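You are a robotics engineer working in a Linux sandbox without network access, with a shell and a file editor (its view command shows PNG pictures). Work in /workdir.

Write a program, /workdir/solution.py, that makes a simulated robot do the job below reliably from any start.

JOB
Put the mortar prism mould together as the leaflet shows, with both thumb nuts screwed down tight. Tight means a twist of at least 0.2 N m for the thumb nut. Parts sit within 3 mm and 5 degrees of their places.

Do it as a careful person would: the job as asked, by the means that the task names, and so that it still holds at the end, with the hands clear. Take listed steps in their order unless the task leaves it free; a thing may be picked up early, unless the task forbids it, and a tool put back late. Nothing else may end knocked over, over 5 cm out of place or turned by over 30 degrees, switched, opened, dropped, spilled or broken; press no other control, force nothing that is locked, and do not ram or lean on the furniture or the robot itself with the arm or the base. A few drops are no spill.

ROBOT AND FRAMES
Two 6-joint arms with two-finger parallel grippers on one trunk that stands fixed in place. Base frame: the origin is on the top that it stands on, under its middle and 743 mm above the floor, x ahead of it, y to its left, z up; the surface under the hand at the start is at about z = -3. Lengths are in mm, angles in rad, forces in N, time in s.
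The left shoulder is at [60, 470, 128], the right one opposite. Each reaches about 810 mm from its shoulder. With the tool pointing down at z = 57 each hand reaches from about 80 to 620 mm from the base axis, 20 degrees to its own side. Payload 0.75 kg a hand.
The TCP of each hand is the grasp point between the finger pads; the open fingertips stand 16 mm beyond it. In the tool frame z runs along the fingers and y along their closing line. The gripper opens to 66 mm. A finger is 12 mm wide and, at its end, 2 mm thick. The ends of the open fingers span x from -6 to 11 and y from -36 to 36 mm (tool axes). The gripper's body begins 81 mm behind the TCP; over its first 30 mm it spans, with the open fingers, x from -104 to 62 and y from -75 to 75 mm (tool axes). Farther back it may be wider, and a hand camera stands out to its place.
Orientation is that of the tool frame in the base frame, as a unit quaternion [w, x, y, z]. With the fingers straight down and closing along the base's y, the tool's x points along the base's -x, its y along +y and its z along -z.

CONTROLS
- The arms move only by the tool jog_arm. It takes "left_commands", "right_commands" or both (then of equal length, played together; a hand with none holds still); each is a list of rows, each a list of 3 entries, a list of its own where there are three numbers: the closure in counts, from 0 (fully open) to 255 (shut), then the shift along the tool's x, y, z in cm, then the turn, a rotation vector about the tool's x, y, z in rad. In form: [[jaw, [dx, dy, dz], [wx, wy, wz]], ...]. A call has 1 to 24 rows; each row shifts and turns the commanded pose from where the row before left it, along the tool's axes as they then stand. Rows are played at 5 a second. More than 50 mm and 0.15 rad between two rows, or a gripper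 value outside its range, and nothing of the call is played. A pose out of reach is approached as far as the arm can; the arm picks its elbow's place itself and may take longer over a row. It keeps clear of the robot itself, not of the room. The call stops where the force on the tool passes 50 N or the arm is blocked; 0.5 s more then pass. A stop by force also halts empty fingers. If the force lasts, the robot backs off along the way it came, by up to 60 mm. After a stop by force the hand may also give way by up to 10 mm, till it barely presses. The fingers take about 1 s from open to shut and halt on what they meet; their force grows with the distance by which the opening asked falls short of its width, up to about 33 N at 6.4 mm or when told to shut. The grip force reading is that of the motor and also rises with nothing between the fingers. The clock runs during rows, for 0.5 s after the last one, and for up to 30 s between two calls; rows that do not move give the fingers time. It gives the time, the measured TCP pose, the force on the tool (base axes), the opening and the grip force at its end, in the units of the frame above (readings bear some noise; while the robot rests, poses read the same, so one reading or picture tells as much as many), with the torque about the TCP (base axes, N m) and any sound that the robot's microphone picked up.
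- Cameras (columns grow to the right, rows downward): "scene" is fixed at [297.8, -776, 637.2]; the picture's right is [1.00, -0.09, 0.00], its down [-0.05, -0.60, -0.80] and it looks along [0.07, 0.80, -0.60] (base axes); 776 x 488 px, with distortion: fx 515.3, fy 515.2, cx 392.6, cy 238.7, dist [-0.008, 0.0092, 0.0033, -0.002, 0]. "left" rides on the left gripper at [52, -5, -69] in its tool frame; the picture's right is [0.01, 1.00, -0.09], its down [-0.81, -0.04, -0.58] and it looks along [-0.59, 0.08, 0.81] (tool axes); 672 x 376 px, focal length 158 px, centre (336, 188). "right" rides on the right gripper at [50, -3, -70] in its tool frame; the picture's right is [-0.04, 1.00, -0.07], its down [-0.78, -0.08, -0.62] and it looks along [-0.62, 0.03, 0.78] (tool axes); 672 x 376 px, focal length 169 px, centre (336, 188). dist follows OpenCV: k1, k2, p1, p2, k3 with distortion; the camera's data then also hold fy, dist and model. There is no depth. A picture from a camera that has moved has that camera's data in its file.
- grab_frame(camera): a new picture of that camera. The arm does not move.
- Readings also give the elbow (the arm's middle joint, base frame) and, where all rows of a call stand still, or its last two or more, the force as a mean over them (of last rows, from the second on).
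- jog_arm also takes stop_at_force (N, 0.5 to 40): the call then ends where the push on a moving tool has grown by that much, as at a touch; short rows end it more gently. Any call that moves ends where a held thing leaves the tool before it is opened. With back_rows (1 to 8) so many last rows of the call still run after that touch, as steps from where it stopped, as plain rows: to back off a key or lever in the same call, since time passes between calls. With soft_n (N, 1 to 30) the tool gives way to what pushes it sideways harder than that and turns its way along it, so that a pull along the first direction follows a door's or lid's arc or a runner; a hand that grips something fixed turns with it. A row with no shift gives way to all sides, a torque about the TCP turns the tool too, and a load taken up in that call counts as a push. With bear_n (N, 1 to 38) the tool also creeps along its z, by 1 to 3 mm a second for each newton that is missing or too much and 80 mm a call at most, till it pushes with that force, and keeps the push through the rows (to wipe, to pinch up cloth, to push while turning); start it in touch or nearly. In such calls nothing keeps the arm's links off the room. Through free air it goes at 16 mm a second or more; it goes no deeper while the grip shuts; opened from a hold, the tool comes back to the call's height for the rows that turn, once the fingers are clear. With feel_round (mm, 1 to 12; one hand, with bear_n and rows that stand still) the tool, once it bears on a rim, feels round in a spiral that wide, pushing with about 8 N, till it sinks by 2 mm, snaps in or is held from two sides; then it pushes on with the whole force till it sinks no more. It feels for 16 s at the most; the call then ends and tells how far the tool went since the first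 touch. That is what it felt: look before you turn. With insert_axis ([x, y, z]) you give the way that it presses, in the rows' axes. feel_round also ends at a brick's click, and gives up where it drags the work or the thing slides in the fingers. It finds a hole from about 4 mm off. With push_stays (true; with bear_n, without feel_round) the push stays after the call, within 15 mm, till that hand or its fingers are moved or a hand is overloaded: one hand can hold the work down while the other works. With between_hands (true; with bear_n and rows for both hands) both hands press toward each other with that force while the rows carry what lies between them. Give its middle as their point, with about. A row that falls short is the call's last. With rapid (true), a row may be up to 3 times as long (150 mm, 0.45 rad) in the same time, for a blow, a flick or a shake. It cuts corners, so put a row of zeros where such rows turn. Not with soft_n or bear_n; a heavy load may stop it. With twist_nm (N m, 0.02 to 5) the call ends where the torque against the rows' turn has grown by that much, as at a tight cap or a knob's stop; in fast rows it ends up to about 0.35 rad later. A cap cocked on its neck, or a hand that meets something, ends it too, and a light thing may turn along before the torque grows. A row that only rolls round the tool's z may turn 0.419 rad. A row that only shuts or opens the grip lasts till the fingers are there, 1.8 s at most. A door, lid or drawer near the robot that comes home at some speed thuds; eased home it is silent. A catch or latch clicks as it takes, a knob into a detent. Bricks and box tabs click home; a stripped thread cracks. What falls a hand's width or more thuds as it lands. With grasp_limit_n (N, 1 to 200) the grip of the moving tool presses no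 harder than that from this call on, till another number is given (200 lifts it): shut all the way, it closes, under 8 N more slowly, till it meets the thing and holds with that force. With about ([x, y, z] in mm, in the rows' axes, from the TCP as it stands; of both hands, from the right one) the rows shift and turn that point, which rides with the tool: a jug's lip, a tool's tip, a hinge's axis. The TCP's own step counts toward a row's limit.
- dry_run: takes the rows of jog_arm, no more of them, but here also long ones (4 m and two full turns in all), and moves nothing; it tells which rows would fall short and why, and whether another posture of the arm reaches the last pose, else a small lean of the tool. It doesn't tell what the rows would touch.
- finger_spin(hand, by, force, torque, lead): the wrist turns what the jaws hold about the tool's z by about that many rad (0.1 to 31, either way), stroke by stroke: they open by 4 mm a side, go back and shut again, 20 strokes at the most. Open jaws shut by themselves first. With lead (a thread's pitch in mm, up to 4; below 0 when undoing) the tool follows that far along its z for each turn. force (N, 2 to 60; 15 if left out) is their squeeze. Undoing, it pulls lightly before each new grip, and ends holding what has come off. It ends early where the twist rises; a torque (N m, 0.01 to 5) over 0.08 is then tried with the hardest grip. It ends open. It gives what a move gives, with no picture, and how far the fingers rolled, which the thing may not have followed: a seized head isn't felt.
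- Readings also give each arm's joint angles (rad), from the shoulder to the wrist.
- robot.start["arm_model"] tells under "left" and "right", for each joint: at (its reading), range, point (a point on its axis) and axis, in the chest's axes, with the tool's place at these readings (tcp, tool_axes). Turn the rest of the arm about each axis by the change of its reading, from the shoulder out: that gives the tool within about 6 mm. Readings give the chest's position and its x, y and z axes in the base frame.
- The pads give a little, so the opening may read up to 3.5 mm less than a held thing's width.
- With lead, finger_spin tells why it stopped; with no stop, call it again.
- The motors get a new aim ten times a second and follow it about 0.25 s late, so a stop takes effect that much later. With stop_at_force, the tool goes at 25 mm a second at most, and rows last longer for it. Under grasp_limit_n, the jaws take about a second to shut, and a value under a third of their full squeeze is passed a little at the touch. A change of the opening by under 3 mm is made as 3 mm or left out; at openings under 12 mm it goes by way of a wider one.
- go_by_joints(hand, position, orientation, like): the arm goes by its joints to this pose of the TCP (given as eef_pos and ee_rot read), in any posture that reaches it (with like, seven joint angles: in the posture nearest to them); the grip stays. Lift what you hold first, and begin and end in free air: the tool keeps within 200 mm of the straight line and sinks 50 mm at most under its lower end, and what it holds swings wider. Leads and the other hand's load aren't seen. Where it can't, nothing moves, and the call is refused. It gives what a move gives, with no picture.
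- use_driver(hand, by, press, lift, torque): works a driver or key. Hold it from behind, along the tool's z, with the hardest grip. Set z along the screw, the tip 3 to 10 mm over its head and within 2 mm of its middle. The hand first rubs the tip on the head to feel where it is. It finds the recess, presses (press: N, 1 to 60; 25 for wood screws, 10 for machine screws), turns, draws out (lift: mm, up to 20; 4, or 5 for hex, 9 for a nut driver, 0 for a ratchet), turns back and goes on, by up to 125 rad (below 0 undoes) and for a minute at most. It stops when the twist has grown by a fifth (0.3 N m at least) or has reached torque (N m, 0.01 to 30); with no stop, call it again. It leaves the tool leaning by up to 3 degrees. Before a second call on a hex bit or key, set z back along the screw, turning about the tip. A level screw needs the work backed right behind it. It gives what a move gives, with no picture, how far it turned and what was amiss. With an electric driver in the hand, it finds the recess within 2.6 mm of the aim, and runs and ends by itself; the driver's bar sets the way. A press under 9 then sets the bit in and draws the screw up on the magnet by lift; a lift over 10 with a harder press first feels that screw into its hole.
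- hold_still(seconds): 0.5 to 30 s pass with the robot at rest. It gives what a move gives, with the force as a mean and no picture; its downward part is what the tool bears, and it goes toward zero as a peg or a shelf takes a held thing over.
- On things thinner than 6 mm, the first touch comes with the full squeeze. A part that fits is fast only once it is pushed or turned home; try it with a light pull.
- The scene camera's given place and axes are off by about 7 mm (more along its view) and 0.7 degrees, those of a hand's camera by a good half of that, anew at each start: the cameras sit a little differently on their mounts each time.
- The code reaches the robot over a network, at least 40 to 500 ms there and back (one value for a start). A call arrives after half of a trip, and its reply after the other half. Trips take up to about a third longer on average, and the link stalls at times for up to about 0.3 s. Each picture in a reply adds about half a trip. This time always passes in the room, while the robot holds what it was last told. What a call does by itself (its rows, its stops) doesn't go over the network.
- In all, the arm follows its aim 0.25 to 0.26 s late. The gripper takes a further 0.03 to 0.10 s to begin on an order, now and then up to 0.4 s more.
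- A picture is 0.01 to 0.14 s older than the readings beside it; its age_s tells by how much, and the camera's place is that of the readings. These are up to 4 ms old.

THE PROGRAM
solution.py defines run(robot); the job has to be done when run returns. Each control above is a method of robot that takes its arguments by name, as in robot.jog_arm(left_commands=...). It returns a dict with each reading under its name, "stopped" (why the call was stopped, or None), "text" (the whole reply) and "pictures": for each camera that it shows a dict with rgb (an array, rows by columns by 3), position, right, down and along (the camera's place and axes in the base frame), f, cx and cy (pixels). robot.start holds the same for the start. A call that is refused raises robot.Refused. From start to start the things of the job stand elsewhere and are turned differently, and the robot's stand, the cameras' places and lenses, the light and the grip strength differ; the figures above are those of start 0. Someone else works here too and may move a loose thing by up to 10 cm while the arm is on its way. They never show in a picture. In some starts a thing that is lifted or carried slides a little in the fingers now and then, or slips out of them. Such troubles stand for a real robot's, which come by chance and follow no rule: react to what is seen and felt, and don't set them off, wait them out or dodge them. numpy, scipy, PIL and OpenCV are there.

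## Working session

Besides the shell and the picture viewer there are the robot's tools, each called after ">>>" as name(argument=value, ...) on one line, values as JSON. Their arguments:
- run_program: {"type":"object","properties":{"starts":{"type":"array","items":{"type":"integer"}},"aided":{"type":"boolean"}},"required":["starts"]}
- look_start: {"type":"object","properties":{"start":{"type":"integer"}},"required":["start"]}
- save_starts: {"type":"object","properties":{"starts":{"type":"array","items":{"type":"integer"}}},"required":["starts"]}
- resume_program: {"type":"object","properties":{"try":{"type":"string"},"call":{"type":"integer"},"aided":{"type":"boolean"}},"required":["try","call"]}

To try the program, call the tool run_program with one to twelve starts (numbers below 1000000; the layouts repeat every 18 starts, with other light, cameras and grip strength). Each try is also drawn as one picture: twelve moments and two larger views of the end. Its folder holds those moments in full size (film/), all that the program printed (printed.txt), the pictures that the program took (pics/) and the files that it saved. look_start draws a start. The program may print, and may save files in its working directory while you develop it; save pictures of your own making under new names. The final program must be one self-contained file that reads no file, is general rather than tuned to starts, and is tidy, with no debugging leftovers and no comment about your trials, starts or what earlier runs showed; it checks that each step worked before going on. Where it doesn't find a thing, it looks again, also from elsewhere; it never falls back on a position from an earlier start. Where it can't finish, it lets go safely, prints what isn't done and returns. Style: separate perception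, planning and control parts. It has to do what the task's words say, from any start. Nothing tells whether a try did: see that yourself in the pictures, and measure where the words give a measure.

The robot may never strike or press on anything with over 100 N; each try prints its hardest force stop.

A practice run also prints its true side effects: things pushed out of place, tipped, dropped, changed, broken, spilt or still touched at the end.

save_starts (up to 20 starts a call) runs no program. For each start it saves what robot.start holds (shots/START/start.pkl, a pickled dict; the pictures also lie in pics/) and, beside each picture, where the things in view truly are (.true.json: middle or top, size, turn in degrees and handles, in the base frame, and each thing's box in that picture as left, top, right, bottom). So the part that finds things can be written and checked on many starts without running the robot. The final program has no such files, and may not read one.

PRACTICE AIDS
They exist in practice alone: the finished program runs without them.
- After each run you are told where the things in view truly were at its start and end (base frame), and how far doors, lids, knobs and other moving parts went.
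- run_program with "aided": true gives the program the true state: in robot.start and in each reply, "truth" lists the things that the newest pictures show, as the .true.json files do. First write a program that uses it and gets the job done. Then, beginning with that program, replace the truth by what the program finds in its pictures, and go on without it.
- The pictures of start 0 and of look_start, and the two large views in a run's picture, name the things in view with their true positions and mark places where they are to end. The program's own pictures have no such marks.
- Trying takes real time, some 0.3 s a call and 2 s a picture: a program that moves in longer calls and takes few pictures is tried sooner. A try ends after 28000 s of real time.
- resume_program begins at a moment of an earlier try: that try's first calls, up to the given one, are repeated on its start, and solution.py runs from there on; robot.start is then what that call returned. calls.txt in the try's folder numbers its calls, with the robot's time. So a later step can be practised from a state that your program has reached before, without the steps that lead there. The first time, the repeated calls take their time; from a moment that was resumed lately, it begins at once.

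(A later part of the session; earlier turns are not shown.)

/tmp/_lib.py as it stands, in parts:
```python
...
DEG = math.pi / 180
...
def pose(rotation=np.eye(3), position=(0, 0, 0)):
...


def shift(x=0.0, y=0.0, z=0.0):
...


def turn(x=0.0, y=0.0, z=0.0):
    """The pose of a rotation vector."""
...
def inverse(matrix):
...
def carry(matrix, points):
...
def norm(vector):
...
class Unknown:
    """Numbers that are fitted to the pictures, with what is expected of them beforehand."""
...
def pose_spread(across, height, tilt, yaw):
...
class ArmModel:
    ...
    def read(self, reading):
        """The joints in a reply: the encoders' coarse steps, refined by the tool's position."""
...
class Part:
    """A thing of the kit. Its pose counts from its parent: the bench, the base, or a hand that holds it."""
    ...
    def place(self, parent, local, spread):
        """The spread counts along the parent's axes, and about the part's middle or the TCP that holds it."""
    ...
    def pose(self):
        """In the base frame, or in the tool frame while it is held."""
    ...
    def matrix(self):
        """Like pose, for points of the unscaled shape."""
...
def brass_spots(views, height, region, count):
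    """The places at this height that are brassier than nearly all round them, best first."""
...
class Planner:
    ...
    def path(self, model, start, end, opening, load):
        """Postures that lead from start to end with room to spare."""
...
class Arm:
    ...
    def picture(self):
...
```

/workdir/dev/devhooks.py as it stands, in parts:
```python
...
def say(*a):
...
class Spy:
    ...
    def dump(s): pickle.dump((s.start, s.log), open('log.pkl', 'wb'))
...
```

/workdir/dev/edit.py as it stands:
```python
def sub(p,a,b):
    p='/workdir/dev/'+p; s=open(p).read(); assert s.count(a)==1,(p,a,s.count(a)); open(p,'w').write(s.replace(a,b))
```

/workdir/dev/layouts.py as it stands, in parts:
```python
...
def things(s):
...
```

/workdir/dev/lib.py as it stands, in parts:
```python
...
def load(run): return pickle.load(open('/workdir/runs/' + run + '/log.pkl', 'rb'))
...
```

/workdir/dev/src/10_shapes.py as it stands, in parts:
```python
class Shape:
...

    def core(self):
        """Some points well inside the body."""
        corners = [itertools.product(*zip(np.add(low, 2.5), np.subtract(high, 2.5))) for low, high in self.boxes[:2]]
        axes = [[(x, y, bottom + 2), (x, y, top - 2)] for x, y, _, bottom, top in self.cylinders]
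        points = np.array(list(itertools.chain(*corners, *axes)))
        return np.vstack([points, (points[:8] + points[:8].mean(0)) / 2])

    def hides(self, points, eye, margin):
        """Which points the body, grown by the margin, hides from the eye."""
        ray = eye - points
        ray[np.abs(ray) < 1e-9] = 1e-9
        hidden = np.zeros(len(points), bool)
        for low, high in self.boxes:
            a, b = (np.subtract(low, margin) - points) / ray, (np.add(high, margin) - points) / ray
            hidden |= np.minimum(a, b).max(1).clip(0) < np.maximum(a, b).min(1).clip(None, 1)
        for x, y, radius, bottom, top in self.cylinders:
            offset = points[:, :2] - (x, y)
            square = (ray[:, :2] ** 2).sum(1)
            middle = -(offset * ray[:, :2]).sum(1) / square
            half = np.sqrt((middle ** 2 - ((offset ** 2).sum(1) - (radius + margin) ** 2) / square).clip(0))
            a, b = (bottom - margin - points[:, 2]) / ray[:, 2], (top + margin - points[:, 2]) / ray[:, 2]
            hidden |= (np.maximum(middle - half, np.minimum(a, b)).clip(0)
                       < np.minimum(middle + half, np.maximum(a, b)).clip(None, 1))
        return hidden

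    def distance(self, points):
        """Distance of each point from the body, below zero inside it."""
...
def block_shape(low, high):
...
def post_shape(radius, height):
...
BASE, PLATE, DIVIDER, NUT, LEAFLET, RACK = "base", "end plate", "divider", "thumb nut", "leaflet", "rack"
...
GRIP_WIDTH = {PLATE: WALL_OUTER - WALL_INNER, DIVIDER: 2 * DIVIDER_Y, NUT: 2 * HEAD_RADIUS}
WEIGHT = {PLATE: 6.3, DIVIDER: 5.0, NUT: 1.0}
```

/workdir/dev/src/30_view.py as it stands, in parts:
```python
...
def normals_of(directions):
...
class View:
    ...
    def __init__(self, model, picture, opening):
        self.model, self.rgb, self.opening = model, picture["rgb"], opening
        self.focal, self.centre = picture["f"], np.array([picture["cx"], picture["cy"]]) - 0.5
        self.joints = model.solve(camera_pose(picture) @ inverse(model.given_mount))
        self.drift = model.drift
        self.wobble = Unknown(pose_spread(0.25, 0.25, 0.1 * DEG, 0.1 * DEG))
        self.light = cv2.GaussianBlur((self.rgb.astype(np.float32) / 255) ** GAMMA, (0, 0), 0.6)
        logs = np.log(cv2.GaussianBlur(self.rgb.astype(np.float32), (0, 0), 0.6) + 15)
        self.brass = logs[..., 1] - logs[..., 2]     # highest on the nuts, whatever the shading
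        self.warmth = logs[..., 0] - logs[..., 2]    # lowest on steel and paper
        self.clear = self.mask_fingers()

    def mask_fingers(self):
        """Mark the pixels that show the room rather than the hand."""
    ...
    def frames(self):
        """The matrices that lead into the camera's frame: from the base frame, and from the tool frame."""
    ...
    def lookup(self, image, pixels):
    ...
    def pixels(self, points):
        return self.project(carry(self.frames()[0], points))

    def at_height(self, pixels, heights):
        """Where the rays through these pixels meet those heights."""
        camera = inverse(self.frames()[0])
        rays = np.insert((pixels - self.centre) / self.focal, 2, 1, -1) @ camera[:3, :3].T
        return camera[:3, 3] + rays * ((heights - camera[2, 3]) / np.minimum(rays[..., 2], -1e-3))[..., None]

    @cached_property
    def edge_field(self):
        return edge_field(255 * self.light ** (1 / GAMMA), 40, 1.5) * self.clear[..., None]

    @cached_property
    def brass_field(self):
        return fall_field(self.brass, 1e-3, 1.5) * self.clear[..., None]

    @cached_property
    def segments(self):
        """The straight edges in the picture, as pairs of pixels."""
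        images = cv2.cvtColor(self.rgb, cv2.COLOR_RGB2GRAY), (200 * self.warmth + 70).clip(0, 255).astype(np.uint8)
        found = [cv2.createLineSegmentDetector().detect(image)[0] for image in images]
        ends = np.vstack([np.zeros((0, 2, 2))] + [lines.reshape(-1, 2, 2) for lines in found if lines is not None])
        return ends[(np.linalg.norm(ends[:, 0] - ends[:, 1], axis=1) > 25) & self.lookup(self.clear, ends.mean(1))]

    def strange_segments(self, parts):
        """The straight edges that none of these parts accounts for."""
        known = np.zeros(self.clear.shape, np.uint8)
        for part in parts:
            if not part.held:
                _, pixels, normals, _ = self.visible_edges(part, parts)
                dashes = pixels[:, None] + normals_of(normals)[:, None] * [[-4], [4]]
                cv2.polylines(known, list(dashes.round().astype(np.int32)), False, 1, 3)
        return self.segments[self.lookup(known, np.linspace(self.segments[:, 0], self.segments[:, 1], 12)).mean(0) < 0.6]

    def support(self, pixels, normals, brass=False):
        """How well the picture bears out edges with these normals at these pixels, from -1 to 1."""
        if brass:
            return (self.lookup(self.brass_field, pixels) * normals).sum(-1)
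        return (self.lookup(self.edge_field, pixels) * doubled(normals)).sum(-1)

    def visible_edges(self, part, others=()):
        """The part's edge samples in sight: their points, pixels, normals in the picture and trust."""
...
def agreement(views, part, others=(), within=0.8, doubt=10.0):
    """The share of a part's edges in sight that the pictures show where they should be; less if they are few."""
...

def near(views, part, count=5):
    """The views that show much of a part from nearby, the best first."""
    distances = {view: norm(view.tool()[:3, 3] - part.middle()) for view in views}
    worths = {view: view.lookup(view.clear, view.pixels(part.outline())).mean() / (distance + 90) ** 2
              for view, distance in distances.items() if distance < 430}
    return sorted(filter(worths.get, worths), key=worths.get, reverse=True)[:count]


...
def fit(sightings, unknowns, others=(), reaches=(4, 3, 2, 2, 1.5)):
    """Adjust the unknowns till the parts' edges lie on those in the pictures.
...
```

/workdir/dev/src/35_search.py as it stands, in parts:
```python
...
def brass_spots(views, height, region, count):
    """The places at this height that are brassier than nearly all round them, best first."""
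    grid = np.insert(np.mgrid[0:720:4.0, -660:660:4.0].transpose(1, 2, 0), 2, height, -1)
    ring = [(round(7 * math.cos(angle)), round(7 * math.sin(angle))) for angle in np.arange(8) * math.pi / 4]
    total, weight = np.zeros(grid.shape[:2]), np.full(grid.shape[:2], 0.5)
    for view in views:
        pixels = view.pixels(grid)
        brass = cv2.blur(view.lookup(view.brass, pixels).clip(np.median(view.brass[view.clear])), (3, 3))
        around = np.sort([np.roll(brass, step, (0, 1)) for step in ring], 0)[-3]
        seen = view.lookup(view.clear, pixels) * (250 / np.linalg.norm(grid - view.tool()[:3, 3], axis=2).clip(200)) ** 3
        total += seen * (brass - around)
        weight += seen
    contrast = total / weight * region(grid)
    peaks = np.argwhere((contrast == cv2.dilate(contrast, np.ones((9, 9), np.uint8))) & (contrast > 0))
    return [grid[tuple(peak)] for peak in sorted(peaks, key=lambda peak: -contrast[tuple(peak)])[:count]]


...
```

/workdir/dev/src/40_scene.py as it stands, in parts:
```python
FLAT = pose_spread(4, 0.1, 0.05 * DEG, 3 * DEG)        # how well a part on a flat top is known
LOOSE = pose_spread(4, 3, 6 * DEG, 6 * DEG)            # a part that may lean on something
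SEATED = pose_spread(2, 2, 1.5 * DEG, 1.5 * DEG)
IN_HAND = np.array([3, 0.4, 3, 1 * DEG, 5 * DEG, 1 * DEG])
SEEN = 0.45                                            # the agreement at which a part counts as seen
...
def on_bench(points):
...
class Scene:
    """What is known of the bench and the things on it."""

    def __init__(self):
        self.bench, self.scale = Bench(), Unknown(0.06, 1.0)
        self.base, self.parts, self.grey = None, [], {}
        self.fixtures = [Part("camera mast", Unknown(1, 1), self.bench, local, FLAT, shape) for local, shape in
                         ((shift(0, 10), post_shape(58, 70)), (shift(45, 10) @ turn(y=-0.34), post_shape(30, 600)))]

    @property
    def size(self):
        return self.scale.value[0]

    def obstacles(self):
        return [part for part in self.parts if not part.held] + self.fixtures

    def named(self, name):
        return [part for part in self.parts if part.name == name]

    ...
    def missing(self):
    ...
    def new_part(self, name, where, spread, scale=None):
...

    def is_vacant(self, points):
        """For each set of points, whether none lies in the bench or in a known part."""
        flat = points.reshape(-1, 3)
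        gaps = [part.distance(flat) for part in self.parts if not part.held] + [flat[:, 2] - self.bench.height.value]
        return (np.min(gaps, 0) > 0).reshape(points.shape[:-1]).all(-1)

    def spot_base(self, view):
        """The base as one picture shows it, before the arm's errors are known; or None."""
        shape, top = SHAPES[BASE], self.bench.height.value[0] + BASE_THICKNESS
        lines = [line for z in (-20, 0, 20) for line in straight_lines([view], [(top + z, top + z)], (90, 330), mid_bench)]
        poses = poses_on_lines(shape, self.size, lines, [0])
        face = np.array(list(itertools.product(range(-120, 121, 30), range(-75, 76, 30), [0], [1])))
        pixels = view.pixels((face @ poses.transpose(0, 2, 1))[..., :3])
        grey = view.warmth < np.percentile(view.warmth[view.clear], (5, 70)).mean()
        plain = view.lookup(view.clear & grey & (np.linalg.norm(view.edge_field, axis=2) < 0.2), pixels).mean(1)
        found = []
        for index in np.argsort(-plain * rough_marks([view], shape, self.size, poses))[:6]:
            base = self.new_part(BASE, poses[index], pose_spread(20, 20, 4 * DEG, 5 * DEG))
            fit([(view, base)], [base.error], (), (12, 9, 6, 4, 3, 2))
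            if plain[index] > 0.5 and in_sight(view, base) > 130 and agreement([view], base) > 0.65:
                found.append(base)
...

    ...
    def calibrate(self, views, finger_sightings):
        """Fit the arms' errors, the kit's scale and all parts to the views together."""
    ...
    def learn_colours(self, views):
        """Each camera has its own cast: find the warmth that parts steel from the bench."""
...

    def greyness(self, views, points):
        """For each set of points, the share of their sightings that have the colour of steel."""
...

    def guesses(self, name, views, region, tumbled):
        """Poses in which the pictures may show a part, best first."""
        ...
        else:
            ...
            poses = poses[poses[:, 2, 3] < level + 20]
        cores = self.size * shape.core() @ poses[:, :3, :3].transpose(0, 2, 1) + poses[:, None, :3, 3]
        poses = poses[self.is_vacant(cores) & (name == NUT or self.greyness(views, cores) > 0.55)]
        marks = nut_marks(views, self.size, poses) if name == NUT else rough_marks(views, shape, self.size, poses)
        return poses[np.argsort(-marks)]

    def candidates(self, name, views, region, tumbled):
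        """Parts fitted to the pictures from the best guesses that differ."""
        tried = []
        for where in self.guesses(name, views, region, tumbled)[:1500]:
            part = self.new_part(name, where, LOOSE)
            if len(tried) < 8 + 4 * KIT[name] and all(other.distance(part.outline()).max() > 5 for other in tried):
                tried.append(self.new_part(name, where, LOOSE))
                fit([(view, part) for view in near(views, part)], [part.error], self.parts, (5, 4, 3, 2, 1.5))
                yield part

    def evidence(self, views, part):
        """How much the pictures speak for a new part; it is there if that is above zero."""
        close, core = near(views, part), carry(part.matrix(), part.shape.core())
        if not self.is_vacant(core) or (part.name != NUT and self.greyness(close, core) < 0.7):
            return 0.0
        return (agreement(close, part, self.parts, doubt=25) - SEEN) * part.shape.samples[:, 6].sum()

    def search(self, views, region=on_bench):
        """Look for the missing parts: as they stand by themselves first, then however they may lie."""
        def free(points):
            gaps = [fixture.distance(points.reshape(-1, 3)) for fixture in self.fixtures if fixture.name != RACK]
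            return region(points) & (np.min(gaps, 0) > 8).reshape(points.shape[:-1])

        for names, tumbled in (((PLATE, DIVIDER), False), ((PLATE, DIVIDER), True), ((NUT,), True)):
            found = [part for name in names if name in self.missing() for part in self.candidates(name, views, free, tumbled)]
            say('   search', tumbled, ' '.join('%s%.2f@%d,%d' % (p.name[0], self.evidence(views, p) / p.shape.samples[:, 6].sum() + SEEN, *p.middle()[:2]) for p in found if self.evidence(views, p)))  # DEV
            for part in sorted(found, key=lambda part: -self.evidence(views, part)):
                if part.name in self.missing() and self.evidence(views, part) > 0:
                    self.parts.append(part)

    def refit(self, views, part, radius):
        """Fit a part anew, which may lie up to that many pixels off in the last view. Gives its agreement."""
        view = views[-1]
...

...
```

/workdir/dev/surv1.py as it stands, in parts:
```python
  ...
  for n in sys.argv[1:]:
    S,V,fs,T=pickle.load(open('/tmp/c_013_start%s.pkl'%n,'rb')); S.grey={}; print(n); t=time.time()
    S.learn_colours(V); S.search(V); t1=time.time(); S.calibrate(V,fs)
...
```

View /tmp/a.png

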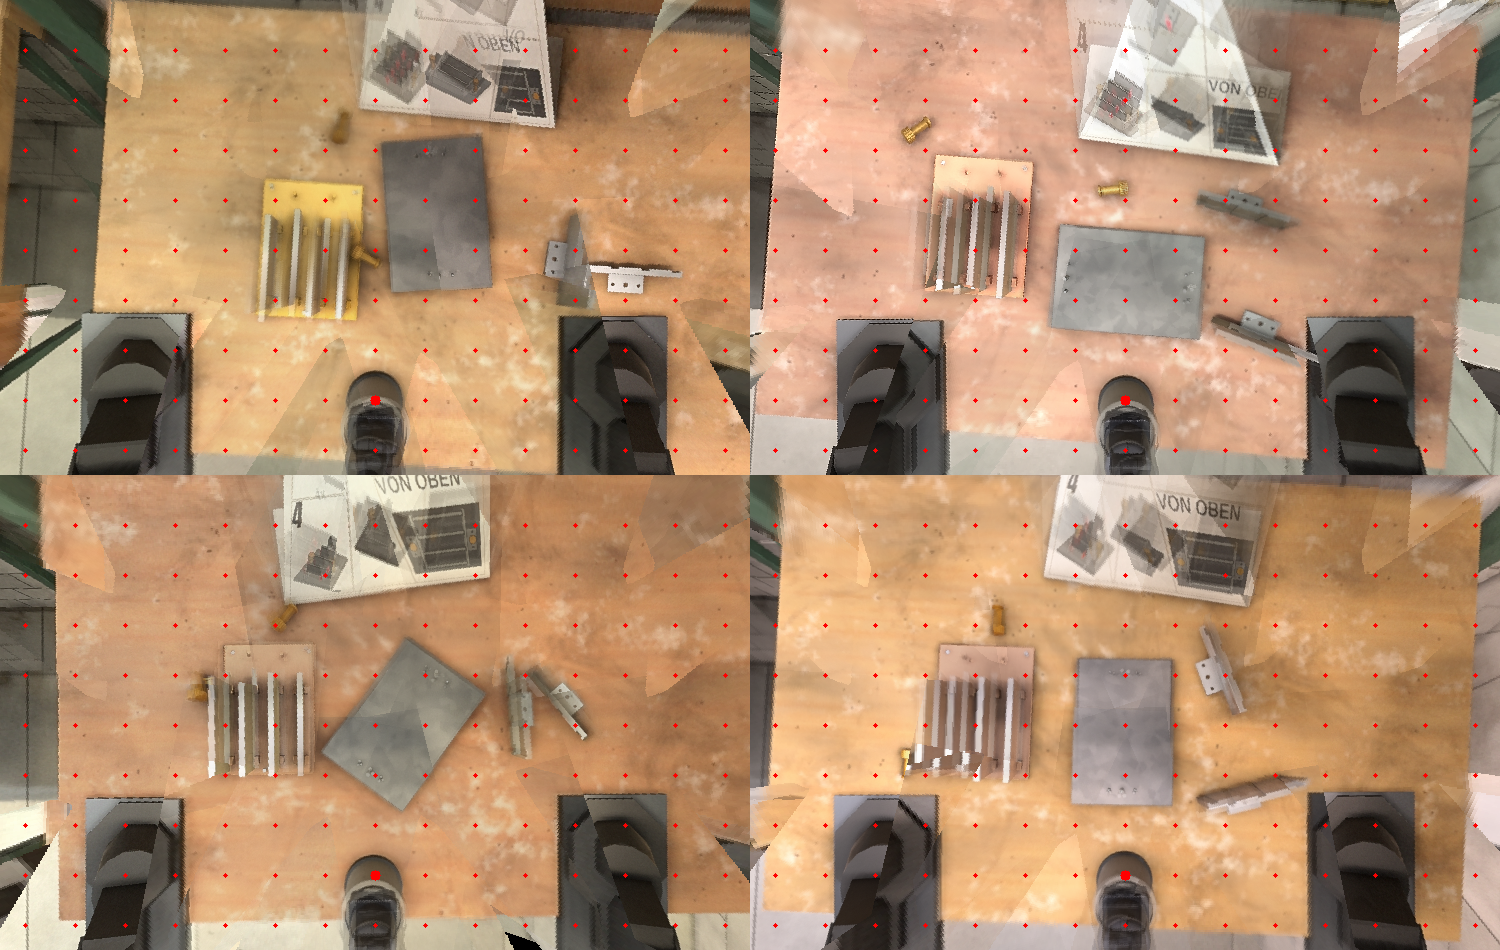

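```bash
cd /workdir/dev; python3 - <<'E'
from edit import sub
s=open('src/40_scene.py').read()
a=s.index('    def greyness(self'); b=s.index('    def guesses(self')
s=s[:a]+'''    def mark_steel(self, view):
        """Mark a view's pixels: 1 for steel, -1 for other colours, 0 where the hand or a fixture is in the picture."""
        height, width = view.clear.shape
        points = view.at_height(np.mgrid[2:width:4, 2:height:4].T, self.bench.height.value[0])
        free, eye = on_bench(points), inverse(view.frames()[0])[:3, 3]
        for fixture in self.fixtures:
            if fixture.name != RACK:
                back = inverse(fixture.matrix())
                free &= ~fixture.shape.hides(carry(back, points.reshape(-1, 3)), carry(back, eye), 10).reshape(free.shape)
        free = view.clear * cv2.resize(free.astype(np.int8), (width, height), interpolation=cv2.INTER_NEAREST)
        view.steel = np.where(view.warmth < self.grey[view.model], free, -free)

'''+s[b:]
a=s.index('    def candidates(self'); b=s.index('    def refit(self')
s=s[:a]+'''    def candidates(self, name, views, region, tumbled):
        """Parts fitted to the pictures from the best guesses that differ, a few at each place."""
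        tried = []
        for where in self.guesses(name, views, region, tumbled)[:1500]:
            part = self.new_part(name, where, LOOSE)
            gaps = [other.distance(carry(part.matrix(), part.shape.skin[:, :3])) for other in tried]
            if sum(gap.min() < 8 for gap in gaps) < 6 + 4 * tumbled and all(gap.max() > 3 for gap in gaps):
                tried.append(self.new_part(name, where, LOOSE))
                fit([(view, part) for view in near(views, part)], [part.error], self.parts, (6, 4, 3, 2, 1.5))
                yield part
            if len(tried) > 12 + 7 * self.missing().count(name):
                return

    def evidence(self, views, part):
        """How much the pictures speak for a new part; it is there if that is above zero."""
        close = near(views, part)
        if not self.is_plausible(close, part.shape, part.pose()[None])[0]:
            return 0.0
        return (agreement(close, part, self.parts, doubt=25) - SEEN) * part.shape.samples[:, 6].sum()

    def search(self, views, region=on_bench):
        """Look for the missing parts: as they stand by themselves first, then however they may lie."""
        for view in views:
            self.mark_steel(view)
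        for names, tumbled in (((PLATE, DIVIDER), False), ((PLATE, DIVIDER), True), ((NUT,), True)):
            found = [part for name in names if name in self.missing() for part in self.candidates(name, views, region, tumbled)]
            say('   search', tumbled, ' '.join('%s%.2f@%d,%d' % (p.name[0], self.evidence(views, p) / p.shape.samples[:, 6].sum() + SEEN, *p.middle()[:2]) for p in found if self.evidence(views, p) > 0), len(found))  # DEV
            for part in sorted(found, key=lambda part: -self.evidence(views, part)):
                if part.name in self.missing() and self.evidence(views, part) > 0:
                    self.parts.append(part)

'''+s[b:]
a=s.index('    def is_vacant(self'); b=s.index('    def spot_base(self')
s=s[:a]+'''    def is_plausible(self, views, shape, poses):
        """For many poses at once, whether there is room for the shape, and steel has its colour."""
        skin = shape.skin
        inner, outer = (self.size * (skin[:, :3] - depth * skin[:, 3:]) @ poses[:, :3, :3].transpose(0, 2, 1)
                        + poses[:, None, :3, 3] for depth in (3.0, 0.0))
        plausible = inner[..., 2].min(1) > self.bench.height.value[0] - 1.5
        if not shape.brass:
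            upward = poses[:, 2, :3] @ skin[:, 3:].T > 0.65
            plausible &= sum((view.lookup(view.steel, view.pixels(outer)) * upward).sum(1) for view in views) > 0
        for part in self.parts:
            if not part.held:
                plausible[plausible] = part.distance(inner[plausible].reshape(-1, 3)).reshape(-1, len(skin)).min(1) > -1
        return plausible

'''+s[b:]
s=s.replace('''        cores = self.size * shape.core() @ poses[:, :3, :3].transpose(0, 2, 1) + poses[:, None, :3, 3]
        poses = poses[self.is_vacant(cores) & (name == NUT or self.greyness(views, cores) > 0.55)]
''','''        poses = poses[self.is_plausible(views, shape, poses)]
''')
a=s.index('        self.fixtures = ['); b=s.index('    @property\n    def size')
s=s[:a]+'''        self.fixtures = [Part("robot", Unknown(1, 1), self.bench, local, FLAT, shape) for local, shape in ROBOT_BODIES]

'''+s[b:]
open('src/40_scene.py','w').write(s)
sub('src/10_shapes.py','WEIGHT = {','''# The mast between the arms with its foot, and the arms' feet.
ROBOT_BODIES = [(shift(0, 10), post_shape(58, 70)), (shift(45, 10) @ turn(y=-0.34), post_shape(30, 600)),
                *((shift(60, y), shape) for y in (-470, 470)
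                  for shape in (block_shape((-200, -102, 0), (102, 102, 20)), post_shape(68, 110)))]
WEIGHT = {''')
s=open('src/10_shapes.py').read()
a=s.index('    def core(self'); b=s.index('    def hides(self')
s=s[:a]+'''    @cached_property
    def skin(self):
        """Some points on the main faces, each with the face's normal."""
        rows = []
        for (low, high), normal in itertools.product(self.boxes[:2], np.vstack([np.eye(3), -np.eye(3)])):
            middle, half = np.add(low, high) / 2, np.subtract(high, low) / 2
            shares = [[n] if n else [0] if h < 8 else [-0.75, 0.75] if h < 40 else [-0.9, -0.3, 0.3, 0.9]
                      for n, h in zip(normal, half)]
            rows += [np.r_[middle + half * share, normal] for share in itertools.product(*shares)]
        for (x, y, radius, bottom, top), (u, v) in itertools.product(self.cylinders, ((1, 0), (0, 1), (-1, 0), (0, -1))):
            rows.append((x + radius * u, y + radius * v, (bottom + top) / 2, u, v, 0))
        return np.array(rows)

'''+s[b:]
open('src/10_shapes.py','w').write(s)
sub('src/30_view.py','''        self.clear = self.mask_fingers()
''','''        self.clear = self.mask_fingers()
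        self.steel = self.clear.astype(np.int8)      # see Scene.mark_steel
''')
sub('src/30_view.py','known = np.zeros(self.clear.shape, np.uint8)','known = (self.steel == 0).astype(np.uint8)')
sub('src/30_view.py','The straight edges that none of these parts accounts for.','The straight edges that neither a fixture nor one of these parts accounts for.')
sub('src/35_search.py','seen = view.lookup(view.clear, pixels) *','seen = np.abs(view.lookup(view.steel, pixels)) *')
sub('surv1.py','S.grey={};','S.grey={}; S.fixtures=[Part("robot", Unknown(1, 1), S.bench, local, FLAT, shape) for local, shape in ROBOT_BODIES]+S.fixtures[2:];')
E
(python3 surv1.py 18 19 20 > /tmp/o1 &  python3 surv1.py 21 22 23 > /tmp/o2; wait); cat /tmp/o1 /tmp/o2
```

```text
18
   search False e0.49@371,-167 e0.50@371,-166 e0.50@371,-167 e0.50@371,-167 e0.58@377,-364 e0.56@378,-365 e0.56@375,-363 e0.56@375,-364 e0.47@376,-363 e0.45@293,276 e0.47@290,317 d0.59@304,182 d0.59@304,182 d0.59@304,182 d0.59@304,182 d0.50@299,181 d0.61@300,225 d0.54@305,181 d0.61@300,225 d0.61@300,225 d0.61@300,225 d0.64@297,270 d0.61@300,225 d0.54@292,225 d0.46@376,-367 d0.45@376,-368 d0.63@297,270 d0.47@375,-367 d0.46@375,-366 d0.64@297,270 d0.52@288,268 d0.68@294,313 d0.48@283,267 d0.53@314,270 d0.67@294,313 d0.68@293,313 d0.48@295,324 d0.58@292,302 d0.47@297,305 d0.52@307,303 68
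   search True  0
   search True t0.57@249,402 t0.57@249,402 t0.59@249,402 27
   search False  0
   search True  0
   search True  20
  scale 0.9484 0.9536 z -5.9 -3 9 4s maxdrift [0.9 1.1 0.7 | 0.13 0.16 0.21] [0.85, 0.89, 0.88, 0.93, 0.93, 0.85, 0.9, 0.83]
  OFF divider [ 0.83 -3.11  0.44] lean 3.6 0
  MISSING ['thumb nut'] [([250.0, 405.0, 10.0], 86), ([290.0, 358.0, 14.0], 98)]
19
   search False e0.72@280,-377 e0.73@280,-377 e0.73@252,-500 e0.73@252,-500 e0.55@253,-483 e0.73@252,-500 d0.66@266,107 d0.64@280,155 d0.64@265,107 d0.66@266,107 d0.61@263,58 d0.53@276,105 d0.64@280,155 d0.58@258,107 d0.69@271,202 d0.64@280,155 d0.52@280,105 d0.63@280,155 d0.61@263,58 d0.69@271,202 d0.61@263,58 d0.61@263,58 d0.64@280,155 d0.54@253,57 d0.63@264,201 d0.52@248,57 d0.57@257,153 d0.69@271,202 d0.69@271,202 d0.69@271,202 d0.61@283,-388 d0.62@283,-389 d0.63@275,-387 d0.61@278,-363 d0.66@257,-497 d0.64@258,-493 d0.59@256,-510 d0.67@259,-475 d0.61@259,-476 d0.63@255,-508 68
   search True  0
   search True t0.73@539,70 t0.73@539,70 t0.73@540,70 t0.74@539,70 t0.73@539,70 t0.73@539,70 27
   search False  0
   search True  0
   search True  20
  scale 1.0366 1.0393 z -10.1 -9 9 4s maxdrift [1.1 0.5 0.9 | 0.11 0.15 0.12] [0.8, 0.87, 0.79, 0.91, 0.87, 0.91, 0.73, 0.9]
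  OFF divider [  22.25 -420.16   -5.98] lean 36.2 0
  MISSING ['thumb nut'] [([533.0, 73.0, 5.0], 86), ([279.0, 19.0, 11.0], 72)]
20
   search False e0.79@334,-192 e0.79@334,-192 e0.79@334,-192 e0.79@334,-192 e0.79@334,-192 e0.53@340,-194 e0.70@270,-387 e0.70@270,-387 e0.70@270,-387 d0.66@280,201 d0.66@280,201 d0.66@280,201 d0.57@340,-188 d0.56@286,202 d0.66@280,201 d0.58@274,201 d0.58@332,-187 d0.56@339,-190 d0.56@340,-188 d0.66@278,246 d0.66@278,246 d0.58@333,-186 d0.66@278,246 d0.49@314,-180 d0.71@276,291 d0.66@278,246 d0.54@289,246 d0.66@278,246 d0.71@276,291 d0.65@274,336 d0.66@274,336 d0.67@274,336 d0.71@276,291 d0.65@272,336 d0.61@283,291 d0.51@274,302 d0.70@276,291 d0.53@275,303 d0.55@274,-388 d0.50@273,-384 d0.53@273,-384 d0.54@274,-387 d0.48@276,-387 d0.55@274,-388 d0.55@276,318 68
   search True  0
   search True t0.72@476,45 t0.76@484,187 t0.72@476,45 t0.72@476,45 t0.72@476,45 t0.72@476,45 t0.74@483,187 t0.50@478,46 t0.72@476,45 t0.71@476,45 t0.51@477,44 t0.78@484,187 t0.76@483,186 t0.77@483,187 t0.77@484,187 27
  scale 0.9835 0.9893 z -9.8 -6 9 1s maxdrift [1.2 0.9 0.6 | 0.15 0.12 0.14] [0.83, 0.89, 0.87, 0.95, 0.94, 0.95, 0.92, 0.77, 0.77]
21
   search False e0.70@356,-224 e0.47@312,259 e0.46@316,308 e0.70@356,-224 e0.49@309,306 e0.70@356,-224 e0.68@358,-414 e0.70@356,-224 e0.47@363,-225 e0.68@358,-414 d0.62@319,206 d0.62@319,206 d0.62@319,206 d0.55@307,205 d0.73@317,254 d0.53@329,207 d0.50@297,205 d0.72@317,254 d0.73@317,254 d0.76@313,303 d0.62@330,255 d0.75@313,303 d0.73@317,254 d0.75@313,303 d0.76@313,303 d0.55@331,256 d0.58@353,-217 d0.59@324,304 d0.67@311,354 d0.53@357,-217 d0.57@353,-217 d0.64@302,301 d0.52@361,-219 d0.67@311,354 d0.70@311,354 d0.62@298,353 d0.65@303,353 d0.70@311,352 d0.57@353,-217 d0.50@367,-419 d0.49@370,-219 d0.47@366,-419 d0.45@364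,-417 d0.48@315,328 d0.48@305,326 68
   search True  0
   search True t0.68@502,278 t0.66@501,279 t0.67@501,279 t0.71@501,278 t0.69@501,278 t0.66@502,278 t0.68@502,278 t0.68@537,386 t0.67@537,386 t0.47@533,385 27
  scale 1.0484 1.0500 z -4.1 0 10 1s maxdrift [1.0 0.6 0.8 | 0.11 0.15 0.11] [0.81, 0.83, 0.86, 0.91, 0.93, 0.86, 0.87, 0.84, 0.79]
22
   search False e0.67@403,-187 e0.47@309,276 e0.47@304,275 e0.67@403,-187 e0.67@403,-187 e0.46@310,276 e0.46@299,364 e0.67@403,-187 e0.50@295,362 e0.51@300,317 e0.67@403,-187 e0.46@398,-186 e0.49@290,403 e0.51@305,317 e0.52@297,403 e0.70@370,-315 e0.69@370,-315 e0.47@302,351 d0.82@306,271 d0.82@306,271 d0.82@306,271 d0.83@306,271 d0.82@306,271 d0.70@298,270 d0.86@298,357 d0.80@294,400 d0.91@302,314 d0.54@401,-182 d0.80@294,400 d0.91@302,314 d0.80@294,400 d0.80@294,400 d0.86@298,357 d0.91@302,314 d0.52@402,-182 d0.91@302,314 d0.86@298,357 d0.86@298,357 d0.79@294,400 d0.51@293,371 d0.57@408,-184 d0.91@302,314 d0.54@401,-182 d0.91@302,314 d0.57@294,394 d0.50@295,371 d0.53@303,372 d0.46@296,417 d0.50@415,-188 d0.60@295,381 d0.57@408,-184 d0.64@368,-313 d0.66@370,-310 d0.65@365,-315 d0.65@370,-311 d0.63@369,-308 d0.59@365,-308 68
   search True  0
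   search True t0.77@467,162 t0.79@469,162 t0.77@469,162 t0.77@469,162 t0.79@469,162 t0.82@468,163 t0.46@472,151 t0.77@509,360 t0.77@509,360 t0.77@509,360 t0.77@509,360 t0.77@509,360 t0.78@509,360 t0.78@509,360 t0.59@464,159 27
  scale 0.9271 0.9286 z -12.3 -8 10 1s maxdrift [1.1 0.8 0.5 | 0.16 0.11 0.11] [0.83, 0.73, 0.95, 0.83, 0.93, 0.88, 0.92, 0.86, 0.85]
  OFF divider [-7.89  4.42  1.51] lean 0.3 0
  OFF divider [-7.98  4.17  1.63] lean 0.1 0
  OFF divider [-8.27  5.15  1.66] lean 1.5 0
  OFF thumb nut [-6.55  5.25  2.48] lean 85.5 86
  OFF thumb nut [-7.14  5.74  2.38] lean 87.8 86
23
   search False e0.70@377,-231 e0.70@377,-231 e0.70@377,-231 e0.45@312,324 e0.70@377,-231 e0.46@379,-225 e0.70@377,-231 e0.83@136,-259 e0.51@145,-236 d0.68@308,223 d0.69@308,223 d0.58@300,225 d0.69@308,223 d0.66@312,271 d0.51@291,226 d0.66@312,271 d0.67@316,319 d0.66@312,271 d0.56@322,269 d0.55@311,267 d0.54@325,269 d0.66@316,319 d0.51@373,-225 d0.53@371,-233 d0.67@316,319 d0.48@371,-229 d0.51@372,-225 d0.65@316,319 d0.50@372,-225 d0.67@311,308 d0.63@320,367 d0.64@320,367 d0.65@319,307 d0.48@319,334 d0.51@373,-225 d0.48@319,370 d0.55@334,367 d0.52@319,365 d0.69@131,-253 d0.69@131,-254 d0.57@135,-240 d0.52@141,-225 d0.66@132,-252 68
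   search True  0
   search True t0.74@418,26 t0.73@418,26 t0.70@417,28 t0.74@418,26 t0.82@536,416 t0.73@418,26 t0.74@418,26 t0.82@536,417 t0.81@536,417 t0.81@536,417 t0.79@536,417 t0.47@536,418 t0.82@536,416 t0.71@417,27 27
  scale 1.0452 1.0500 z -9.5 -6 10 1s maxdrift [1.3 1.6 0.8 | 0.24 0.19 0.18] [0.83, 0.87, 0.77, 0.88, 0.85, 0.49, 0.93, 0.89, 0.87]
  OFF divider [-5.17  0.51 -0.95] lean 3.2 0
  OFF divider [-10.83  -8.17   6.94] lean 4.0 0
```

```bash
cd /workdir/dev; python3 - <<'E'
from edit import sub
s=open('src/30_view.py').read()
a=s.index('    def strange_segments('); b=s.index('    def support(self')
s=s[:a]+'''    def explained(self, parts):
        """Mark the pixels on the edges of these parts."""
        mask = np.zeros(self.clear.shape, np.uint8)
        for part in parts:
            if not part.held:
                _, pixels, normals, _ = self.visible_edges(part, parts)
                dashes = pixels[:, None] + normals_of(normals)[:, None] * [[-3], [3]]
                cv2.polylines(mask, list(dashes.round().astype(np.int32)), False, 1, 2)
        return mask > 0

    def strange_segments(self, parts):
        """The straight edges that neither a fixture nor one of these parts accounts for."""
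        known = self.explained(parts) | (self.steel == 0)
        return self.segments[self.lookup(known, np.linspace(self.segments[:, 0], self.segments[:, 1], 12)).mean(0) < 0.6]

'''+s[b:]
s=s.replace('''def near(views''','''def novelty(views, part, others):
    """The share of a part's edges in sight that are not those of other parts."""
    new, count = 0.0, 1e-9
    for view in views:
        _, pixels, _, trust = view.visible_edges(part, others)
        new += trust[~view.lookup(view.explained(others), pixels)].sum()
        count += trust.sum()
    return new / count


def near(views''')
open('src/30_view.py','w').write(s)
sub('src/40_scene.py','''                if part.name in self.missing() and self.evidence(views, part) > 0:
                    self.parts.append(part)''','''                if (part.name in self.missing() and self.evidence(views, part) > 0
                        and novelty(near(views, part), part, self.parts) > 0.6):
                    say('     new', part.name, part.middle(), 'novelty %.2f' % novelty(near(views, part), part, self.parts), '%.2f' % agreement(near(views, part), part, self.parts))  # DEV
                    self.parts.append(part)''')
sub('src/40_scene.py','''            part = self.new_part(name, where, LOOSE)
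            gaps''','''            part = self.new_part(name, where, LOOSE if tumbled else UPRIGHT)
            gaps''')
sub('src/40_scene.py','SEATED =','UPRIGHT = pose_spread(4, 0.5, 0.2 * DEG, 3 * DEG)\nSEATED =')
sub('src/40_scene.py',"' '.join('%s%.2f@%d,%d' % (p.name[0], self.evidence(views, p) / p.shape.samples[:, 6].sum() + SEEN, *p.middle()[:2]) for p in found if self.evidence(views, p) > 0), len(found))","names, len(found), [(p.name[0], round(float(self.evidence(views, p) / p.shape.samples[:, 6].sum() + SEEN), 2), p.middle().round().tolist()) for p in sorted(found, key=lambda p: -(self.evidence(views, p) or -999))[:3]]) if found else 0")
E
cat > nut2.py <<'E'
from lib import *
ims=[]
for n in sys.argv[1:]:
    S,V,fs,T=pickle.load(open('/tmp/c_013_start%s.pkl'%n,'rb')); S.grey={}; S.fixtures=[Part("robot", Unknown(1, 1), S.bench, local, FLAT, shape) for local, shape in ROBOT_BODIES]+S.fixtures[2:]
    S.learn_colours(V); S.search(V); S.calibrate(V,fs); pickle.dump((S,V,fs,T),open('/tmp/d_%s.pkl'%n,'wb'))
    for z in (14,26,44): print(z,[s[:2].tolist() for s in brass_spots(V,S.bench.height.value[0]+z,on_bench,6)])
    for t in T:
        if t['name']=='thumb nut' and min([norm(p.middle()-t['centre']) for p in S.named(NUT)]+[99])>15:
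            print(t['centre']); p=S.new_part(NUT,shift(*t['centre'])@shift(z=-25),LOOSE); row=[]
            for v in near(V,p,7):
                c=v.pixels(np.array(t['centre'])); row.append(cv2.resize(cv2.getRectSubPix(v.rgb,(90,90),tuple(map(float,c)))[...,::-1],None,fx=2.5,fy=2.5))
            ims.append(np.hstack(row+[row[0]*0]*(7-len(row))))
cv2.imwrite('/tmp/a.png',np.vstack(ims))
E
python3 nut2.py 18 19 26 28
```

```text
   search False ('end plate', 'divider') 68 [('e', 0.57, [378.0, -364.0, 19.0]), ('e', 0.56, [375.0, -363.0, 19.0]), ('e', 0.56, [376.0, -364.0, 22.0])]
     new end plate [ 378.   -364.27   18.65] novelty 1.00 0.58
     new divider [293.96 314.26  23.71] novelty 1.00 0.69
     new divider [297.79 270.83  23.78] novelty 0.90 0.67
     new divider [300.86 227.    24.33] novelty 0.94 0.63
     new divider [304.22 183.11  24.56] novelty 0.99 0.62
     new end plate [ 372.01 -165.97   17.05] novelty 1.00 0.48
   search True ('thumb nut',) 27 [('t', 0.58, [249.0, 402.0, 9.0]), ('t', 0.58, [249.0, 402.0, 9.0]), ('t', 0.57, [249.0, 402.0, 9.0])]
     new thumb nut [249.27 402.27   9.27] novelty 0.99 0.62
14 [[296.0, 376.0], [252.0, 388.0], [248.0, 420.0], [244.0, 168.0], [420.0, 292.0], [216.0, 212.0]]
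26 [[256.0, 368.0], [292.0, 368.0], [248.0, 412.0], [248.0, 160.0], [224.0, 160.0], [148.0, -588.0]]
44 [[252.0, 348.0], [288.0, 344.0], [156.0, -580.0], [252.0, 388.0], [564.0, -272.0], [248.0, 420.0]]
[290.0, 358.0, 14.0]
   search False ('end plate', 'divider') 68 [('e', 0.73, [280.0, -377.0, 11.0]), ('e', 0.73, [280.0, -377.0, 11.0]), ('e', 0.71, [252.0, -501.0, 15.0])]
     new end plate [ 280.27 -376.77   11.35] novelty 1.00 0.74
     new end plate [ 252.23 -500.52   14.91] novelty 1.00 0.74
     new divider [271.14 203.48  19.36] novelty 1.00 0.70
     new divider [266.28 107.11  22.18] novelty 1.00 0.68
     new divider [263.19  59.28  21.71] novelty 1.00 0.64
     new divider [280.35 155.24  20.81] novelty 1.00 0.63
   search True ('thumb nut',) 27 [('t', 0.74, [540.0, 70.0, 7.0]), ('t', 0.73, [540.0, 70.0, 7.0]), ('t', 0.73, [540.0, 70.0, 7.0])]
     new thumb nut [539.85  70.15   7.21] novelty 1.00 0.76
14 [[516.0, 72.0], [172.0, 44.0], [276.0, -4.0], [560.0, 64.0], [200.0, 96.0], [320.0, 36.0]]
26 [[176.0, 44.0], [204.0, 88.0], [512.0, 76.0], [180.0, 88.0], [328.0, 128.0], [276.0, 0.0]]
44 [[204.0, 84.0], [196.0, 44.0], [324.0, 80.0], [200.0, 132.0], [204.0, 176.0], [244.0, 36.0]]
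[279.0, 19.0, 11.0]
   search False ('end plate', 'divider') 68 [('e', 0.73, [329.0, -277.0, 11.0]), ('e', 0.68, [342.0, -369.0, 11.0]), ('e', 0.68, [342.0, -369.0, 11.0])]
     new end plate [ 328.83 -276.61   10.54] novelty 1.00 0.75
     new end plate [ 341.88 -368.8    10.84] novelty 1.00 0.70
     new divider [304.79 147.17  27.08] novelty 1.00 0.62
     new divider [303.01 238.94  25.08] novelty 1.00 0.60
     new divider [298.62 285.12  26.21] novelty 1.00 0.59
     new divider [304.09 192.48  26.18] novelty 0.97 0.54
   search True ('thumb nut',) 27 [('t', 0.72, [507.0, 183.0, 8.0]), ('t', 0.71, [507.0, 183.0, 8.0]), ('t', 0.71, [507.0, 183.0, 8.0])]
     new thumb nut [507.01 183.41   8.07] novelty 1.00 0.74
     new thumb nut [371.1  337.54  13.44] novelty 0.95 0.73
14 [[504.0, 188.0], [360.0, 340.0], [388.0, 344.0], [220.0, 300.0], [364.0, 28.0], [376.0, 152.0]]
26 [[360.0, 332.0], [496.0, 188.0], [388.0, 336.0], [224.0, 288.0], [296.0, 284.0], [368.0, 192.0]]
44 [[352.0, 320.0], [484.0, 184.0], [388.0, 320.0], [228.0, 272.0], [292.0, 272.0], [356.0, 276.0]]
   search False ('end plate', 'divider') 68 [('e', 0.7, [403.0, -184.0, 11.0]), ('e', 0.7, [403.0, -184.0, 11.0]), ('e', 0.7, [403.0, -184.0, 11.0])]
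     new end plate [ 403.09 -183.93   11.32] novelty 1.00 0.71
     new end plate [ 168.62 -226.08   13.02] novelty 1.00 0.64
     new divider [299.09 355.97  20.18] novelty 1.00 0.71
     new divider [293.68 215.25  22.24] novelty 1.00 0.66
     new divider [297.53 308.86  20.61] novelty 0.88 0.63
     new divider [295.16 262.17  20.73] novelty 0.93 0.55
   search True ('thumb nut',) 27 [('t', 0.78, [506.0, 254.0, 6.0]), ('t', 0.78, [506.0, 254.0, 6.0]), ('t', 0.78, [506.0, 254.0, 6.0])]
     new thumb nut [506.3  253.98   5.74] novelty 1.00 0.81
     new thumb nut [224.71 435.56   8.12] novelty 0.99 0.57
14 [[488.0, 252.0], [528.0, 252.0], [240.0, 432.0], [208.0, 432.0], [104.0, -156.0], [144.0, -136.0]]
26 [[484.0, 252.0], [244.0, 416.0], [524.0, 252.0], [208.0, 412.0], [208.0, 444.0], [112.0, -152.0]]
44 [[248.0, 392.0], [480.0, 252.0], [516.0, 268.0], [508.0, 248.0], [216.0, 384.0], [212.0, 444.0]]
```

View /tmp/a.png

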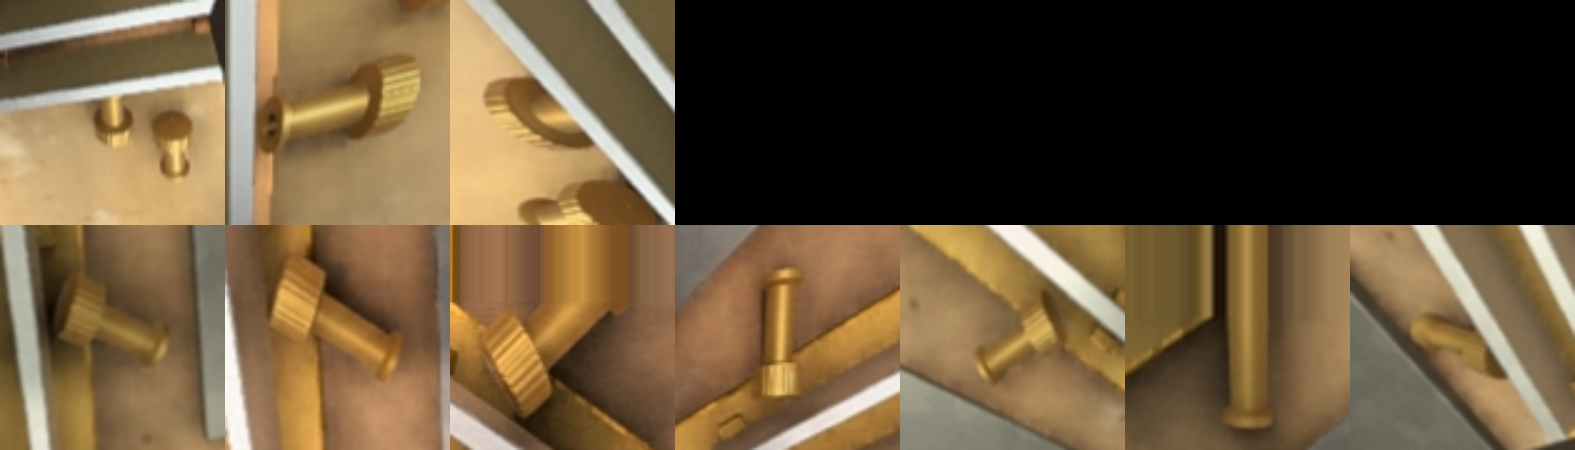

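```bash
cd /workdir/dev; cat layouts.py | head -12; python3 - <<'E'
import layouts,glob,os
for n in sorted(int(os.path.basename(d)) for d in glob.glob('/workdir/shots/*')):
    T=layouts.things(n); b=[t for t in T if t['name']=='mould base'][0]; s=b['size'][0]/280
    D=[t['centre'] for t in T if t['name']=='mould divider']; cx=sum(d[0] for d in D)/len(D); cy=sum(d[1] for d in D)/len(D)
    print(n,len(D),[(round(t['centre'][0]),round(t['centre'][1]),'rel',round((t['centre'][0]-cx)/s),round((t['centre'][1]-cy)/s),'z',round((t['centre'][2]-b['foot_top_z'][0])/s),t['tilt']) for t in T if t['name']=='thumb nut'])
E
```

```text
import json,glob,numpy as np
def things(s):
    out=[]
    for f in sorted(glob.glob(f'/workdir/shots/{s}/pics/*.true.json')):
        for t in json.load(open(f))['things']:
            if not any(o['name']==t['name'] and o['centre']==t['centre'] for o in out): out.append(t)
    return out
if __name__=='__main__':
  for s in range(18):
    T=things(s); b=[t for t in T if t['name']=='mould base'][0]; sc=b['size'][0]/280; y=np.radians(b['yaw']); c=np.array(b['centre'][:2])
    st=[c+k*112*sc*np.array([np.cos(y),np.sin(y)]) for k in (-1,1)]
    print(s,len(T),c,b['yaw'],[[int(np.hypot(*(p-(60,sy)))) for sy in (470,-470)] for p in st],[(t['centre'],t['yaw'],t['tilt']) for t in T if t['name']=='thumb nut'],[(t['centre'],t['size'],t['yaw']) for t in T if t['name']=='leaflet'])
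0 4 [(250, 405, 'rel', -52, 163, 'z', 14, 86), (290, 360, 'rel', -10, 116, 'z', 18, 98)]
1 4 [(533, 73, 'rel', 260, -57, 'z', 13, 86), (278, 19, 'rel', 14, -109, 'z', 19, 72)]
2 4 [(478, 46, 'rel', 198, -227, 'z', 13, 86), (488, 188, 'rel', 208, -84, 'z', 13, 86)]
3 4 [(502, 275, 'rel', 177, -1, 'z', 17, 98), (539, 382, 'rel', 212, 101, 'z', 12, 86)]
4 4 [(475, 157, 'rel', 180, -188, 'z', 12, 86), (517, 356, 'rel', 226, 26, 'z', 12, 86)]
5 4 [(423, 27, 'rel', 97, -255, 'z', 13, 86), (540, 421, 'rel', 209, 120, 'z', 12, 86)]
6 4 [(237, 340, 'rel', -91, 136, 'z', 13, 86), (431, 360, 'rel', 112, 157, 'z', 13, 86)]
7 4 [(384, 297, 'rel', 161, 96, 'z', 19, 72), (251, 340, 'rel', 21, 141, 'z', 14, 86)]
8 4 [(519, 174, 'rel', 210, -40, 'z', 12, 86), (383, 337, 'rel', 74, 124, 'z', 12, 86)]
9 4 [(401, 84, 'rel', 160, -107, 'z', 13, 86), (180, 304, 'rel', -45, 97, 'z', 17, 97)]
10 4 [(229, 423, 'rel', -71, 141, 'z', 13, 86), (509, 249, 'rel', 206, -31, 'z', 13, 86)]
11 4 [(276, 365, 'rel', 89, 145, 'z', 13, 86), (366, 229, 'rel', 184, 2, 'z', 18, 76)]
12 4 [(183, 330, 'rel', -118, 183, 'z', 14, 86), (576, 133, 'rel', 262, -7, 'z', 14, 86)]
13 4 [(371, 84, 'rel', 149, -71, 'z', 22, 86), (366, 176, 'rel', 145, 18, 'z', 22, 86)]
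14 4 [(475, 303, 'rel', 195, 6, 'z', 13, 86), (438, 209, 'rel', 155, -95, 'z', 17, 98)]
15 4 [(488, 283, 'rel', 209, 33, 'z', 13, 86), (289, 382, 'rel', 4, 135, 'z', 13, 86)]
16 4 [(481, 430, 'rel', 177, 114, 'z', 13, 86), (453, -10, 'rel', 149, -327, 'z', 13, 86)]
17 4 [(446, 411, 'rel', 143, 126, 'z', 14, 86), (499, 248, 'rel', 199, -46, 'z', 14, 86)]
```

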